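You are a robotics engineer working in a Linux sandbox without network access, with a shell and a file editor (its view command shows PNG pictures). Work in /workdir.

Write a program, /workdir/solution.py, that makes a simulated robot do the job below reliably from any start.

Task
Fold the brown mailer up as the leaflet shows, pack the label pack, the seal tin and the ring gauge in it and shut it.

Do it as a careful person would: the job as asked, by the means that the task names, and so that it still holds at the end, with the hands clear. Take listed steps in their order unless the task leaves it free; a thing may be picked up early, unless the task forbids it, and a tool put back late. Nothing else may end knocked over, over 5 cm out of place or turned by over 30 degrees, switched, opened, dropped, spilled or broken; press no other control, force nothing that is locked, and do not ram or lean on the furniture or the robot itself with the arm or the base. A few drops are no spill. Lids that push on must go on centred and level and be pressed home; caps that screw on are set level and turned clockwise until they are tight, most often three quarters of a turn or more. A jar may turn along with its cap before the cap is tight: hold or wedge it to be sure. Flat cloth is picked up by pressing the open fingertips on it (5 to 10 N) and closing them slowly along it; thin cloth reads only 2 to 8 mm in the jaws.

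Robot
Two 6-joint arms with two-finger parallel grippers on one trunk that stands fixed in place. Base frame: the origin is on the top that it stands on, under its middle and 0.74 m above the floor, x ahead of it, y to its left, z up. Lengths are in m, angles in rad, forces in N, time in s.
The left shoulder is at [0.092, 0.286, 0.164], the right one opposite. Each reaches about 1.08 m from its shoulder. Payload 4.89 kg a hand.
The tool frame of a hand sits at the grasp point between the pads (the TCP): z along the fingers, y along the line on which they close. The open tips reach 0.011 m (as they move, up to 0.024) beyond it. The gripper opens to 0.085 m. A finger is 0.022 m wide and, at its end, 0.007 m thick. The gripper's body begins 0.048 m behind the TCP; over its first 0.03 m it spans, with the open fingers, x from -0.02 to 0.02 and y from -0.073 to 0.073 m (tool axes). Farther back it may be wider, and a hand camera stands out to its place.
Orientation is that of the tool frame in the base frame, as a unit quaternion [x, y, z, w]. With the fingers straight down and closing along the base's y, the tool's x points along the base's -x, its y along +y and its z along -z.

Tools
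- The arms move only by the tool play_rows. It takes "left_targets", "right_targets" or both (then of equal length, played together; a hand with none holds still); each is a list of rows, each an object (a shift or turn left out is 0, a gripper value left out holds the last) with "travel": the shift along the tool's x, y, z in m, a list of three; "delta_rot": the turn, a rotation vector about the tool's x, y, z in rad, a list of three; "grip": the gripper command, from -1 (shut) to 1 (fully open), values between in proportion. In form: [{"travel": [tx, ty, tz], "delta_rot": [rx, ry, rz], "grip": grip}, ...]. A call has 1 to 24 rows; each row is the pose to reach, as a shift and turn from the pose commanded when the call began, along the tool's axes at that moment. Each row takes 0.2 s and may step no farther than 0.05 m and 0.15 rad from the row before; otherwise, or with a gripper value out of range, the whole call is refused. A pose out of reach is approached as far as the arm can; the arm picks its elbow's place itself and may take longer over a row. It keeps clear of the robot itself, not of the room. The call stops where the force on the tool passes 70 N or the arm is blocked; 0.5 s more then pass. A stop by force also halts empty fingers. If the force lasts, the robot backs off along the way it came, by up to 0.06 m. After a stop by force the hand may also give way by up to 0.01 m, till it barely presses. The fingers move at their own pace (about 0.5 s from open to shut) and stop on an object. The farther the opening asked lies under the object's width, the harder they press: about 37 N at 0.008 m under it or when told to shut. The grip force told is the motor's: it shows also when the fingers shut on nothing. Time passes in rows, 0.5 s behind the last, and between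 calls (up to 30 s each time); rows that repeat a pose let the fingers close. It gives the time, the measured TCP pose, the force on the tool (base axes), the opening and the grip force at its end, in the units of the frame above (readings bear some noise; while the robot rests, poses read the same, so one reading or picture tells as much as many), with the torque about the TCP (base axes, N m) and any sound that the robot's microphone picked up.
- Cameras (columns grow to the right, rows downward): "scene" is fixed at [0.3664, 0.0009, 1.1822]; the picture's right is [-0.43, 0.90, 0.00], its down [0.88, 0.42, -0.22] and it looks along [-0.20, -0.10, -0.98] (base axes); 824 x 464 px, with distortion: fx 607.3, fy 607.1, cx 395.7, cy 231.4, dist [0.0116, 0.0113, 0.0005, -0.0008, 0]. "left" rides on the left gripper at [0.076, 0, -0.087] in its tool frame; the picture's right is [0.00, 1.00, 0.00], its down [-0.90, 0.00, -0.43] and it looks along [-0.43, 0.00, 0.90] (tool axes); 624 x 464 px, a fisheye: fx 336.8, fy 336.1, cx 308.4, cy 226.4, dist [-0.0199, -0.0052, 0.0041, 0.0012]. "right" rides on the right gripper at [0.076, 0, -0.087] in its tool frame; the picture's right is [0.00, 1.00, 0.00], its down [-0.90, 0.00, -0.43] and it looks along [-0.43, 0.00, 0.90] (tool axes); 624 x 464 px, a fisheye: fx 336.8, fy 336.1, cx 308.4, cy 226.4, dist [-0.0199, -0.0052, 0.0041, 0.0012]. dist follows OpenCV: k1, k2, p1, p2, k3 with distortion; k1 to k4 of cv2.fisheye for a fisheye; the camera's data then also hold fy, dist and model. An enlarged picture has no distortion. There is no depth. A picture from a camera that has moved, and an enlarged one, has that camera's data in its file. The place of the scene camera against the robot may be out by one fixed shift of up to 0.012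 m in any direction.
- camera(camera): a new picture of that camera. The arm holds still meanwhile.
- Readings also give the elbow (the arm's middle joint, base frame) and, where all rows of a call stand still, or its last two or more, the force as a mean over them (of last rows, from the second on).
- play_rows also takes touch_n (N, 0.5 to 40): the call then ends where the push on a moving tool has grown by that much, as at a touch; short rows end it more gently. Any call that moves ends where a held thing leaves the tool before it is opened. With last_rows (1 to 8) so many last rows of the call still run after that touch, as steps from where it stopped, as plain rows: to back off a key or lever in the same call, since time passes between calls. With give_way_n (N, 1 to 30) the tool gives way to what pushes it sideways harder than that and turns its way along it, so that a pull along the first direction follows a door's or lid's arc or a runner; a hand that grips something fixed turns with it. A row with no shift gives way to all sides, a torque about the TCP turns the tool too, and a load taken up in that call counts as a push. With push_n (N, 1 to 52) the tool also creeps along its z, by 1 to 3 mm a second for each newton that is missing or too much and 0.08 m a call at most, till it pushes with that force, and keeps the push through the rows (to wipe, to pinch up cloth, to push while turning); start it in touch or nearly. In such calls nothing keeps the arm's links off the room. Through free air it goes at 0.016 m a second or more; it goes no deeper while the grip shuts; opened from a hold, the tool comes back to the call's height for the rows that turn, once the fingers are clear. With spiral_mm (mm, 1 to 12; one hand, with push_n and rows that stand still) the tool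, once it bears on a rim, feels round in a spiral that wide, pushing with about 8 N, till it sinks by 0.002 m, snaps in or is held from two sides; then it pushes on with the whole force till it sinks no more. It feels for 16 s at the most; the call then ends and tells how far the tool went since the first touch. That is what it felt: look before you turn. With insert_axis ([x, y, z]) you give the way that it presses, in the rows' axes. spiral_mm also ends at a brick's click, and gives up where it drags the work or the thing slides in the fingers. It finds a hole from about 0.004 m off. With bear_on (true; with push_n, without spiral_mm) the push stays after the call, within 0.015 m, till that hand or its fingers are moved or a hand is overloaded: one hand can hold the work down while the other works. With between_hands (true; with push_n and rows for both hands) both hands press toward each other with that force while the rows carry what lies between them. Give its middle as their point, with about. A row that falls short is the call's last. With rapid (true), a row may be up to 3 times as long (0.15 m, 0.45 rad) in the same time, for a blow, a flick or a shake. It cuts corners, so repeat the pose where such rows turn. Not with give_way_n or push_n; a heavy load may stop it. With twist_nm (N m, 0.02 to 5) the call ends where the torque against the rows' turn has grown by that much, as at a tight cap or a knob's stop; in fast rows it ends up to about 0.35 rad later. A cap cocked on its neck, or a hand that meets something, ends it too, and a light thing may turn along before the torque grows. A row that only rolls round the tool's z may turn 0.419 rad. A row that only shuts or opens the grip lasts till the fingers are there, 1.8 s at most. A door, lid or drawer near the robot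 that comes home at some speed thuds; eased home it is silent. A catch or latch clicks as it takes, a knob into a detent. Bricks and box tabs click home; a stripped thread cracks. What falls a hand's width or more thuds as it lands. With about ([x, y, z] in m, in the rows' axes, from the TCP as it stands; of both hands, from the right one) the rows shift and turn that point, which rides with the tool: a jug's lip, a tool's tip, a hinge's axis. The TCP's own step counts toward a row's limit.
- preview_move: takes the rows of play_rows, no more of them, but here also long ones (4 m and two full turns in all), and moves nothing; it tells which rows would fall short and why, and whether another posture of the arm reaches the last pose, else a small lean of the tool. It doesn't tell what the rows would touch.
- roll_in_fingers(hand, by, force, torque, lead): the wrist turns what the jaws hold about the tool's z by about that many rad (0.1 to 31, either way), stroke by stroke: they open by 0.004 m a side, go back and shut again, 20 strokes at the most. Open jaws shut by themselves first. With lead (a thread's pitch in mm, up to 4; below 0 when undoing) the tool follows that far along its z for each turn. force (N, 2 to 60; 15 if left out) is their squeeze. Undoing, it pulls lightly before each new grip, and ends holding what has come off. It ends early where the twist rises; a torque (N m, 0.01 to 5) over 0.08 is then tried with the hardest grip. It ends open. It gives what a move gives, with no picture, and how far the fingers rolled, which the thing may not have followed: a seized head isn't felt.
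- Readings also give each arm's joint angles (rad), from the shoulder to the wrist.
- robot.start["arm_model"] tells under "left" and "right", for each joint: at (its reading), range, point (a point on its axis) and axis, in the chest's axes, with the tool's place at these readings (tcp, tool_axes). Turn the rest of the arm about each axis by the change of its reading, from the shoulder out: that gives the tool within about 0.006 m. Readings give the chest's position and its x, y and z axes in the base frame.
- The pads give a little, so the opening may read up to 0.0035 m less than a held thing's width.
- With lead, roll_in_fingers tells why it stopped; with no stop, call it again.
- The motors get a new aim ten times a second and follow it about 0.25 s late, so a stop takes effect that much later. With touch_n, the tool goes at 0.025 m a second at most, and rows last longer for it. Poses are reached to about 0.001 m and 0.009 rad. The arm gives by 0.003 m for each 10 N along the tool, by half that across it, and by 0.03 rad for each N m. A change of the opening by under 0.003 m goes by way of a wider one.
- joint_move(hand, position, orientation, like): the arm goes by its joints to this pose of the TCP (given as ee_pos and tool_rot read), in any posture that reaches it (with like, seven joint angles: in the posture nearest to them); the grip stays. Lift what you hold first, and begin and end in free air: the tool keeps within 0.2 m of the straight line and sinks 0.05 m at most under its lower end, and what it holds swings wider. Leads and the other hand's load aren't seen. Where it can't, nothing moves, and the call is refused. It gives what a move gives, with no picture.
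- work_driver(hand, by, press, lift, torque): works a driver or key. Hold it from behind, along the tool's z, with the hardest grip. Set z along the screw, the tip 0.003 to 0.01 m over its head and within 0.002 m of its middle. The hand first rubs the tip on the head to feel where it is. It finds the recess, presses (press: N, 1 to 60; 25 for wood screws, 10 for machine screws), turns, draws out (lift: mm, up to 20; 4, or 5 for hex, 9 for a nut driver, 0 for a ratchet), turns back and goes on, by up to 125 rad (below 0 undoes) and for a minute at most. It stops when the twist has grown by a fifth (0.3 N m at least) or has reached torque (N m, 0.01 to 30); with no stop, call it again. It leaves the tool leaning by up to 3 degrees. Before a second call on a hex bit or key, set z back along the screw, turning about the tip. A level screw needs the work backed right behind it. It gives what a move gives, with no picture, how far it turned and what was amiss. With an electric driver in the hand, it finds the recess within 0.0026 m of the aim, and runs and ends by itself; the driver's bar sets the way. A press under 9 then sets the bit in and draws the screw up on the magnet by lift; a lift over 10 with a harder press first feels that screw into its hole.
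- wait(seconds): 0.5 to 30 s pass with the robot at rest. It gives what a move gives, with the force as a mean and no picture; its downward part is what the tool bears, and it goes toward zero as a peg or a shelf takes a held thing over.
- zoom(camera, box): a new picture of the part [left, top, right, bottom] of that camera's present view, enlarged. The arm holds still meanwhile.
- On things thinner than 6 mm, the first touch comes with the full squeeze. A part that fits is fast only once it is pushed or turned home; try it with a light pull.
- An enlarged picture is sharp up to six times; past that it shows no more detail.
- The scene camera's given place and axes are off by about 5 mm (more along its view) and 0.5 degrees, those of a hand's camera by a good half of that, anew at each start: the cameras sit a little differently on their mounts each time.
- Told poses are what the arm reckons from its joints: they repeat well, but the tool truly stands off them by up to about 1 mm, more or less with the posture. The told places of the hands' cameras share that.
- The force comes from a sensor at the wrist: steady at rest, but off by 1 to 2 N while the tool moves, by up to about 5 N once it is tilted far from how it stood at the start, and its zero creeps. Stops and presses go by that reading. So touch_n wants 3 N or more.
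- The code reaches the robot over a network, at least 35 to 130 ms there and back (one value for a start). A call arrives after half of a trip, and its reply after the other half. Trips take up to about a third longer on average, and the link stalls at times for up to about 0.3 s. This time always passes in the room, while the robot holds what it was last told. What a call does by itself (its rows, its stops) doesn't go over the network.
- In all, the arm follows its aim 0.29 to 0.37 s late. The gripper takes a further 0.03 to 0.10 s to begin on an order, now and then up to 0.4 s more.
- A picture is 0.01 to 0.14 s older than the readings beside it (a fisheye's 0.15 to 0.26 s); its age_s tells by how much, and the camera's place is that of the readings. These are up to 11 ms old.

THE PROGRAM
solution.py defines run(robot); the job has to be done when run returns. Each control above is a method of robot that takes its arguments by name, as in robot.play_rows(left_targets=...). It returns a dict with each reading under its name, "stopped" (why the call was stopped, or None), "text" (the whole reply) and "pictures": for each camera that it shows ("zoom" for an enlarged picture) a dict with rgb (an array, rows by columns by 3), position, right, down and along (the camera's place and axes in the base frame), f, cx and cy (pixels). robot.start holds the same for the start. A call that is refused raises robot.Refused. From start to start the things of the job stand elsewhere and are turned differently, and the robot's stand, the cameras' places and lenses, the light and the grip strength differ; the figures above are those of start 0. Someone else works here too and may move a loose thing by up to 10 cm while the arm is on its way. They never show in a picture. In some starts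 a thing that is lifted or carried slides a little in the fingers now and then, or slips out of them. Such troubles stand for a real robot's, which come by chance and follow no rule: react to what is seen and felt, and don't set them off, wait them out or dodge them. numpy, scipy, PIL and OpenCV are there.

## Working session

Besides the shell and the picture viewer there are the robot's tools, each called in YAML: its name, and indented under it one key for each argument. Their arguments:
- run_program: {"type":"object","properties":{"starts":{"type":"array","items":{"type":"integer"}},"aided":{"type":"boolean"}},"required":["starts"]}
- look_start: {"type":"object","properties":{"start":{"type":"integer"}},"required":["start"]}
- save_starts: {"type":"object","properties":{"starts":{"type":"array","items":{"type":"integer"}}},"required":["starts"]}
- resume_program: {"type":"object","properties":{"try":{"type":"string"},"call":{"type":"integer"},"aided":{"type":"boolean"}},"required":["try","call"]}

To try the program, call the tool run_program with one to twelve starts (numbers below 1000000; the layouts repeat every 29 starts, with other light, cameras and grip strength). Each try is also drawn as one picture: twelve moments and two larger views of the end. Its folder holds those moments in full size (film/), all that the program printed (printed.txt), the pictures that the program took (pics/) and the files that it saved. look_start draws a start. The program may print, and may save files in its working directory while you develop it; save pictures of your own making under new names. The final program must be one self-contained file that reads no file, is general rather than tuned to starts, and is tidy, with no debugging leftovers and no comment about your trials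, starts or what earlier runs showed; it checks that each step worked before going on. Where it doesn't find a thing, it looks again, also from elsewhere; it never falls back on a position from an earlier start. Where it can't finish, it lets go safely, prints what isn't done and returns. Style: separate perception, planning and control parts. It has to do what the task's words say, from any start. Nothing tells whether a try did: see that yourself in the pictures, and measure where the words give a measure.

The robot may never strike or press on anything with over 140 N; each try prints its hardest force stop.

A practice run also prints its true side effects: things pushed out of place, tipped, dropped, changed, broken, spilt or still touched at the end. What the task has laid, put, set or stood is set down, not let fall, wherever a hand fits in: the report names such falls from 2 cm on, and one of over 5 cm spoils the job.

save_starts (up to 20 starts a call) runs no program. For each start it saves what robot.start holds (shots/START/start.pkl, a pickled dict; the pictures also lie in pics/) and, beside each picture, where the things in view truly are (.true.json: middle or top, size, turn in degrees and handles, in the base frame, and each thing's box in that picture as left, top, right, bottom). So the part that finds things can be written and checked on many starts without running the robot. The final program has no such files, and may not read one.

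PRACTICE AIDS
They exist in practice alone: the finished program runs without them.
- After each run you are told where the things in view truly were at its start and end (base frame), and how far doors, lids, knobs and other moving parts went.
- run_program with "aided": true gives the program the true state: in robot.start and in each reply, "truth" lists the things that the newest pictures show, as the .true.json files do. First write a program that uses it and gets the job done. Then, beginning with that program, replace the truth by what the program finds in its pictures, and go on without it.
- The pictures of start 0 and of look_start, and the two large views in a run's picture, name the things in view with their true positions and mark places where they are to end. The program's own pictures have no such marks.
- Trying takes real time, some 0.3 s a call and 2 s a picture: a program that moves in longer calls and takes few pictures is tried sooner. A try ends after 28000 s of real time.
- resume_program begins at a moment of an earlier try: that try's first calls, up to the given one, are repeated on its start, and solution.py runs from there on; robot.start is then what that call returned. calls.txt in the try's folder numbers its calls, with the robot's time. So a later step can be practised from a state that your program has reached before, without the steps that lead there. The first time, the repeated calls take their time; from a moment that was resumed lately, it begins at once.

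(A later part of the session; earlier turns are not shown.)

```bash
cd /workdir; ls -la . src dev bak; wc -l src/*.py
```

```text
.:
total 120
drwxr-xr-x 11 agent agent  4096 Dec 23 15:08 .
drwxr-xr-x 22 root  root   4096 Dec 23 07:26 ..
drwxr-xr-x  2 agent agent  4096 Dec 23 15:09 __pycache__
drwxr-xr-x  3 agent agent  4096 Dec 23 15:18 bak
drwxr-xr-x  2 agent agent  4096 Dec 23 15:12 dev
drwxr-xr-x  2 agent agent  4096 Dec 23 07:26 pics
drwxr-xr-x 38 agent agent  4096 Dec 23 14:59 runs
drwxr-xr-x 34 agent agent  4096 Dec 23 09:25 shots
-rw-r--r--  1 agent agent 69046 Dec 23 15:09 solution.py
drwxr-xr-x  2 agent agent  4096 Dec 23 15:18 src
drwxr-xr-x  3 agent agent  4096 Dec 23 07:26 start0
drwxr-xr-x  2 agent agent  4096 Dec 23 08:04 view

bak:
total 52
drwxr-xr-x  3 agent agent  4096 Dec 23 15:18 .
drwxr-xr-x 11 agent agent  4096 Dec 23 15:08 ..
-rw-r--r--  1 agent agent 26381 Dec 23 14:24 e_skills_old.py
drwxr-xr-x  2 agent agent  4096 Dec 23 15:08 src_037
-rw-r--r--  1 agent agent  9700 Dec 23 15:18 y_dev_old.py

dev:
total 136
drwxr-xr-x  2 agent agent 4096 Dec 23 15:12 .
drwxr-xr-x 11 agent agent 4096 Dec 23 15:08 ..
-rwxr-xr-x  1 agent agent  158 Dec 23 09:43 B
-rwxr-xr-x  1 agent agent  184 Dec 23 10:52 F
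-rwxr-xr-x  1 agent agent  322 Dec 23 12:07 R
-rw-r--r--  1 agent agent  860 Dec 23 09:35 a1.py
-rw-r--r--  1 agent agent  501 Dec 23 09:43 a2.py
-rw-r--r--  1 agent agent 1211 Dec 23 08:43 an7.py
-rwxr-xr-x  1 agent agent   83 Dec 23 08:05 b
-rw-r--r--  1 agent agent 1131 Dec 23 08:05 cam.py
-rw-r--r--  1 agent agent  593 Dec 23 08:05 e1.py
-rw-r--r--  1 agent agent 1851 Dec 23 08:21 e2.py
-rw-r--r--  1 agent agent  886 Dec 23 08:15 e3.py
-rw-r--r--  1 agent agent 1521 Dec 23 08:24 e4.py
-rw-r--r--  1 agent agent  971 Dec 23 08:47 e5.py
-rw-r--r--  1 agent agent  607 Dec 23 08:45 e6.py
-rw-r--r--  1 agent agent 2101 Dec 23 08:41 e7.py
-rw-r--r--  1 agent agent 2703 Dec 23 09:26 e8.py
-rw-r--r--  1 agent agent 2660 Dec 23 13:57 fake.py
-rw-r--r--  1 agent agent 2610 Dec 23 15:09 feas.py
-rw-r--r--  1 agent agent 1244 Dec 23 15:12 g1.py
-rw-r--r--  1 agent agent 1150 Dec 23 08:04 geom.py
-rw-r--r--  1 agent agent 1175 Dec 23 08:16 grect.py
-rw-r--r--  1 agent agent 3476 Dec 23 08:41 kin.py
-rw-r--r--  1 agent agent  493 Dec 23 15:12 layouts.py
-rw-r--r--  1 agent agent 4421 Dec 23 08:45 lib0.py
-rwxr-xr-x  1 agent agent  746 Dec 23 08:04 m.py
-rw-r--r--  1 agent agent  710 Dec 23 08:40 maps.py
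-rw-r--r--  1 agent agent  903 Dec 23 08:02 overview.py
-rw-r--r--  1 agent agent 1849 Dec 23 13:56 r1.py
-rw-r--r--  1 agent agent  220 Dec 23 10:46 r2.py
-rw-r--r--  1 agent agent 1632 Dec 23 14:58 r3.py
-rw-r--r--  1 agent agent   84 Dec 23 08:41 t.py

src:
total 104
drwxr-xr-x  2 agent agent  4096 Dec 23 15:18 .
drwxr-xr-x 11 agent agent  4096 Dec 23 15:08 ..
-rw-r--r--  1 agent agent 13973 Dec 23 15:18 a_model.py
-rw-r--r--  1 agent agent 14369 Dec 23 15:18 c2_keys.py
-rw-r--r--  1 agent agent 11643 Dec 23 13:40 c_plan.py
-rw-r--r--  1 agent agent  6624 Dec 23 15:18 d_control.py
-rw-r--r--  1 agent agent 26341 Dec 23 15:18 e_job.py
-rw-r--r--  1 agent agent  9700 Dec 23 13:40 y_dev.py
-rw-r--r--  1 agent agent   722 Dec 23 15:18 z_run.py
  324 src/a_model.py
  262 src/c2_keys.py
  208 src/c_plan.py
  130 src/d_control.py
  521 src/e_job.py
  144 src/y_dev.py
   19 src/z_run.py
 1608 total
```

```bash
cd /workdir; cat src/a_model.py
```

```text
"""Fold the mailer, pack the three things in it and shut it.

Lengths are in mm and angles in degrees, except for joint angles and at the robot's interface.
The box frame lies under the middle of the mailer's floor: X to the box's right, Y towards the lid.
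The parts of this file: models, perception, planning, control, the job.
"""
import contextlib
import copy
import itertools
import re
from collections import namedtuple

import cv2
import numpy as np
from scipy.optimize import least_squares
from scipy.sparse.csgraph import dijkstra
from scipy.spatial.transform import Rotation

# ======================================================================================
# Models: frames, the card, the arms
# ======================================================================================

HANDS = ('left', 'right')
OTHER = {'left': 'right', 'right': 'left'}
SIDES = {'left': -1, 'right': 1}
UP = np.array([0.0, 0.0, 1.0])


class Failed(Exception):
    """A step could not be planned or did not work."""


class Slipped(Failed):
    """A thing is not in the fingers."""


def pose(rotation=np.eye(3), position=(0, 0, 0)):
    """4x4 frame(s) from rotation(s) and position(s)."""
    rotation, position = np.asarray(rotation, float), np.asarray(position, float)
    frame = np.zeros(np.broadcast_shapes(rotation.shape[:-2], position.shape[:-1]) + (4, 4))
    frame[..., :3, :3], frame[..., :3, 3], frame[..., 3, 3] = rotation, position, 1
    return frame


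def turn(axis, angle):
    return Rotation.from_rotvec(np.radians(angle) * np.asarray(axis, float)).as_matrix()


def turn_about(point, axis, angle):
    spin = turn(axis, angle)
    return pose(spin, point - spin @ np.asarray(point, float))


def flat_pose(x, y, yaw):
    return pose(turn(UP, yaw), (x, y, 0))


def yaw_of(frame):
    return np.degrees(np.arctan2(frame[1, 0], frame[0, 0]))


def apply(frame, points):
    return np.asarray(points, float) @ frame[:3, :3].T + frame[:3, 3]


def shifted(frame, by):
    return pose(frame[..., :3, :3], frame[..., :3, 3] + by)


def apart(a, b):
    """Distance and angle (rad) between two frames."""
    return np.linalg.norm(a[:3, 3] - b[:3, 3]), Rotation.from_matrix(a[:3, :3].T @ b[:3, :3]).magnitude()


def between(a, b, share):
    spin = Rotation.from_matrix(a[:3, :3].T @ b[:3, :3]).as_rotvec()
    return pose(a[:3, :3] @ Rotation.from_rotvec(spin * share).as_matrix(),
                a[:3, 3] + (b[:3, 3] - a[:3, 3]) * share)


# ---- the card ----

CARD = 3.0
Panel = namedtuple('Panel', 'parent out hinge outline')  # out: from the hinge to the free edge


def rectangle(x0, x1, y0, y1):
    return [(x0, y0), (x1, y0), (x1, y1), (x0, y1)]


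def cut_panels():
    """The blank as it lies flat, each panel after its parent."""
    panels = {
        'floor': (None, (0, 0), 0, rectangle(-93.3, 93.3, -56.5, 56.5)),
        'front wall': ('floor', (0, -1), 56.5, rectangle(-90, 90, -123, -56.5)),
        'back wall': ('floor', (0, 1), 56.5, rectangle(-90, 90, 56.5, 123.5)),
        'lid': ('back wall', (0, 1), 123.5, rectangle(-82, 82, 123.5, 233)),
        'tuck flap': ('lid', (0, 1), 233, [(-77, 233), (77, 233), (77, 273), (71.1, 287.1), (57, 293),
                                           (-57, 293), (-71.1, 287.1), (-77, 273)]),
    }
    ear = np.array([(90, 59.5), (141.5, 59.5), (141.5, 105), (118, 119), (90, 121)])
    wing = [(82, 126), (104, 131), (122, 143), (134, 158), (139.5, 172), (139.5, 205), (82, 226)]
    for side, sign in SIDES.items():
        for name, parent, hinge, outline in (
                ('front ear', 'front wall', 90, ear * (1, -1)),
                ('back ear', 'back wall', 90, ear),
                ('lid wing', 'lid', 82, wing),
                ('outer wall', 'floor', 93.3, rectangle(93.3, 160.3, -57.5, 57.5)),
                ('wall top', f'{side} outer wall', 160.3, rectangle(160.3, 167.1, -54, 54)),
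                ('inner wall', f'{side} wall top', 167.1, rectangle(167.1, 231, -51, 51))):
            panels[f'{side} {name}'] = (parent, (sign, 0), hinge, np.array(outline) * (sign, 1))
    return {name: Panel(parent, np.array([*out, 0.0]), hinge, np.array(outline, float))
            for name, (parent, out, hinge, outline) in panels.items()}


def edge_lines(outline):
    """Outward normals and offsets of a convex outline's edges."""
    run = np.roll(outline, -1, 0) - outline
    normals = run[:, ::-1] * (1, -1) / np.linalg.norm(run, axis=1)[:, None]
    normals *= np.sign(((outline - outline.mean(0)) * normals).sum(1))[:, None]
    return normals, (normals * outline).sum(1)


PANELS = cut_panels()
EDGES = {name: edge_lines(panel.outline) for name, panel in PANELS.items()}


def folded(name, angle):
    panel = PANELS[name]
    return turn_about(panel.out * panel.hinge + UP * CARD / 2, np.cross(panel.out, UP), angle)


def panel_frames(angles):
    """For each panel, the frame that takes its points on the flat blank to the box frame."""
    frames = {'floor': np.eye(4)}
    for name, panel in PANELS.items():
        if panel.parent:
            frames[name] = frames[panel.parent] @ folded(name, angles.get(name, 0))
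    return frames


def rest_angle(fold, held=True):
    """Where a crease springs back to from this fold, at once or after being held."""
    return max(0.0, (0.63 if held else 0.53) * (fold - 8))


# ---- the things to pack ----

SIZES = {'label pack': (85, 52), 'seal tin': (52, 52), 'ring gauge': (53, 53)}
THING_HEIGHT = 16.0


def thing_spheres(name):
    """A thing as spheres in its own frame, which lies under its middle with x along its length."""
    length, width = SIZES[name]
    if length == width:
        rim = np.exp(1j * np.radians(np.arange(0, 360, 30))) * (width / 2 - 7)
        spots = zip(rim.real, rim.imag)
    else:
        spots = itertools.product(np.linspace(-1, 1, 7) * (length / 2 - 7), np.linspace(-1, 1, 4) * (width / 2 - 7))
    return np.array([(x, y, THING_HEIGHT / 2, THING_HEIGHT / 2) for x, y in spots])


# ---- the arms: the right one is the mirror image of the left ----

SHOULDER = np.array([60.0, 420.0, 164.0])
JOINT_LOW = np.array([-2.967, -1.658, 0.035, -1.152, -2.967, -3.054])
JOINT_HIGH = np.array([2.967, 1.955, 2.862, 4.765, 2.967, 3.054])
UPPER_ARM, FOREARM, WRIST_DROP, WRIST_OFFSET, TOOL_LENGTH = 425.0, 392.0, 100.0, 134.0, 242.0
MIRROR = {'left': np.array([1.0, 1, 1]), 'right': np.array([1.0, -1, 1])}
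MAX_OPENING = 85.0
CAMERA_MOUNT = pose(turn((0, 1, 0), -25.5) @ turn(UP, 90), (76, 0, -87))  # axes: right, down, along


def arm_points(hand, joints):
    """Joint places and link directions for rows of joint angles."""
    q = np.atleast_2d(joints).T[..., None]
    out = np.cos(q[0]) * (1, 0, 0) - np.sin(q[0]) * (0, 1, 0)
    side = np.cross(UP, out)
    upper = np.sin(q[1]) * out + np.cos(q[1]) * UP
    fore = np.sin(q[1] + q[2]) * out + np.cos(q[1] + q[2]) * UP
    drop = np.cos(q[1] + q[2] - q[3]) * out - np.sin(q[1] + q[2] - q[3]) * UP
    z = -np.cos(q[4]) * side - np.sin(q[4]) * np.cross(drop, side)
    x = -np.cos(q[5]) * drop + np.sin(q[5]) * np.cross(z, drop)
    elbow = SHOULDER + UPPER_ARM * upper - 7 * side
    wrist1 = elbow + FOREARM * fore
    wrist2 = wrist1 - (WRIST_OFFSET - 7) * side
    wrist3 = wrist2 + WRIST_DROP * drop
    points = dict(base=SHOULDER + 0 * side, side=side, upper=upper, fore=fore, drop=drop, z=z, x=x,
                  shoulder=SHOULDER - 138 * side, elbow=elbow, wrist1=wrist1, wrist2=wrist2,
                  wrist3=wrist3, tcp=wrist3 + TOOL_LENGTH * z)
    points = {name: value * MIRROR[hand] for name, value in points.items()}
    points['y'] = np.cross(points['z'], points['x'])
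    return points


def tool_poses(hand, joints):
    p = arm_points(hand, joints)
    return pose(np.stack([p['x'], p['y'], p['z']], -1), p['tcp'])


def joints_for(hand, poses):
    """Elbow-up joint angles for tool poses, and their distance from the joint limits (< 0: none)."""
    poses = np.reshape(poses, (-1, 4, 4))
    x, z, tcp = (poses[:, :3, i] * MIRROR[hand] for i in (0, 2, 3))
    wrist = tcp - TOOL_LENGTH * z - SHOULDER
    radius = np.hypot(wrist[:, 0], wrist[:, 1])
    pan = -np.arctan2(wrist[:, 1], wrist[:, 0]) - np.arcsin(np.clip(WRIST_OFFSET / radius, -1, 1))
    pan = (pan + np.pi) % (2 * np.pi) - np.pi
    out = np.stack([np.cos(pan), -np.sin(pan), 0 * pan], 1)
    side = np.cross(UP, out)
    swing = np.arccos(np.clip(-(z * side).sum(1), -0.9999, 0.9999))
    drop = np.cross(z, side) / np.sin(swing)[:, None]
    reach = wrist - WRIST_DROP * drop
    ahead, above = (reach * out).sum(1), reach[:, 2]
    cosine = (ahead ** 2 + above ** 2 - UPPER_ARM ** 2 - FOREARM ** 2) / (2 * UPPER_ARM * FOREARM)
    elbow = np.arccos(np.clip(cosine, -1, 1))
    lift = np.arctan2(ahead, above) - np.arctan2(FOREARM * np.sin(elbow), UPPER_ARM + FOREARM * np.cos(elbow))
    pitch = (lift + elbow - np.arctan2(-drop[:, 2], (drop * out).sum(1)) + 1.335) % (2 * np.pi) - 1.335
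    roll = np.arctan2((x * np.cross(z, drop)).sum(1), -(x * drop).sum(1))
    joints = np.stack([pan, lift, elbow, pitch, swing, roll], 1)
    room = np.minimum(joints - JOINT_LOW, JOINT_HIGH - joints).min(1)
    room = np.minimum(room, np.sin(swing) - 0.25)
    return joints, np.where((radius > WRIST_OFFSET + 5) & (abs(cosine) < 1), room, -1)


def arm_capsules(p):
    """The links as capsules (starts, ends, radii), from the base to the hand."""
    side, x, y, z, tcp = p['side'], p['x'], p['y'], p['z'], p['tcp']
    starts, ends, radii = zip(
        (p['base'] - 100 * UP, p['base'] + 20 * UP, 60),
        (p['shoulder'] - 20 * side, p['shoulder'] + 100 * side, 60),
        (p['shoulder'], p['shoulder'] + 400 * p['upper'], 50),
        (p['elbow'] - 140 * side, p['elbow'] - 20 * side, 55),
        (p['elbow'] + 10 * p['fore'], p['wrist1'], 38),
        (p['wrist1'] + 20 * side, p['wrist1'] - 120 * side, 40),
        (p['wrist2'] - 10 * p['drop'], p['wrist2'] + 110 * p['drop'], 40),
        (p['wrist3'] - 20 * z, p['wrist3'] + 80 * z, 40),
        (tcp - 150 * z, tcp - 100 * z, 40),
        (tcp - 65 * z - 45 * y, tcp - 65 * z + 45 * y, 20),
        (tcp - 40 * z, tcp + 12 * z, 13),
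        (tcp - 100 * z + 76 * x, tcp - 115 * z + 40 * x, 18),
        (tcp - 98 * z - 40 * x, tcp - 110 * z - 40 * x, 20))
    return np.stack(starts, 1), np.stack(ends, 1), np.array(radii, float)


MAST = (np.array([[(0, 0, -20), (-70, 0, 95), (-3, 0, 100), (-68, 0, 400.0)]]),
        np.array([[(0, 0, 30), (45, 0, 95), (-68, 0, 400), (-170, 0, 760.0)]]), np.array([50, 30, 20, 20.0]))
OWN_PAIRS = np.array([(i, j) for i in range(5) for j in range(i + 4, 13)]).T


def tip_reach(opening):
    """How far the fingertips stand beyond the TCP."""
    return np.sqrt(57.15 ** 2 - (opening / 2 - 5) ** 2) - 32.8


def hand_spheres(opening):
    """The hand as spheres in the tool frame: rows of x, y, z, radius."""
    half, tip = opening / 2, tip_reach(opening)
    inner = np.array([half + 7.7, tip - 44.3])
    outer = inner + (17.9, -6.5)
    swing = np.arccos((half - 5) / 57.15) - 0.855
    knuckle = (30.6, -83.5) + 31.7 * np.array([np.cos(swing - 0.12), np.sin(swing - 0.12)])
    finger = [(x, half + 3.5, tip - depth, 4.5) for x in (-6.5, 0, 6.5) for depth in (4.5, 13, 22, 32)]
    finger += [(0, half + 7, tip - depth, 6.5) for depth in (13, 23, 33)]
    finger += [(x, *point, 7) for x in (-6.5, 6.5) for point in np.linspace(outer, knuckle, 4)]
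    finger += [(x, *point, 7) for x in (-12, 12) for point in np.linspace(inner, (12.7, -77), 4)]
    finger += [(0, *(inner + outer) / 2 + (0, 5), 9), (0, *(knuckle + (30.6, -83.5)) / 2, 12)]
    body = [(0, y, -84, 20) for y in (-20, 0, 20)] + [(0, 0, z, 39) for z in (-118, -150, -185, -220, -255)]
    body += [(78, y, -97, 16) for y in (-8, 8)] + [(50, 0, -112, 16), (-39, 0, -98, 19), (-39, 0, -120, 19)]
    return np.vstack([finger, np.array(finger) * (1, -1, 1, 1), body])


SHUT_TIP = np.array([(x * a, y * b, z) for x, y, z in ((11, 5.7, 24), (7, 12.7, 17.7))
                     for a in (-1, 1) for b in (-1, 1)])


class World:
    """What the program believes: the box, the table's edge, loose things and the arms."""

    def __init__(self):
        self.box = None
        self.angles = dict.fromkeys(PANELS, 0.0)
        self.table_edge = np.inf
        self.things = {}
        self.loads = {}
        self.joints = {}
        self.opening = {}

    def imagine(self, box=None, angles=(), joints=()):
        """A copy with another place of the box, other creases or other (rows of) joint angles."""
        other = copy.copy(self)
        other.box = self.box if box is None else box
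        other.angles, other.joints = {**self.angles, **dict(angles)}, {**self.joints, **dict(joints)}
        return other

    def tipped(self, crease, angle, angles=()):
        """A copy in which a panel still lies flat, and the floor is tipped up about the crease to it."""
        return self.imagine(self.box @ folded(crease, -angle), {crease: angle, **dict(angles)})

    def sweep(self, crease, angles):
        return [self.imagine(angles={crease: angle}) for angle in angles]

    def passing(self, hand, poses):
        """A copy in which an arm fills all the room that it takes on its way through some poses."""
        return self.imagine(joints={hand: joints_for(hand, np.array(poses))[0]})

    def along(self, direction):
        """A direction of the box frame in the base frame."""
        return self.box[:3, :3] @ np.asarray(direction, float)

    def sign(self, hand):
        """+1 for the arm on the box's right, -1 for the other."""
        return 1 if self.box[1, 0] * MIRROR[hand][1] > 0 else -1

    def side(self, hand):
        return 'right' if self.sign(hand) > 0 else 'left'

    def is_packed(self, name):
        return name in self.things and all(abs(apply(np.linalg.inv(self.box), self.things[name][:3, 3]))
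                                           < (85, 55, 55))

    def frame(self, panel):
        return self.box @ panel_frames(self.angles)[panel]
```

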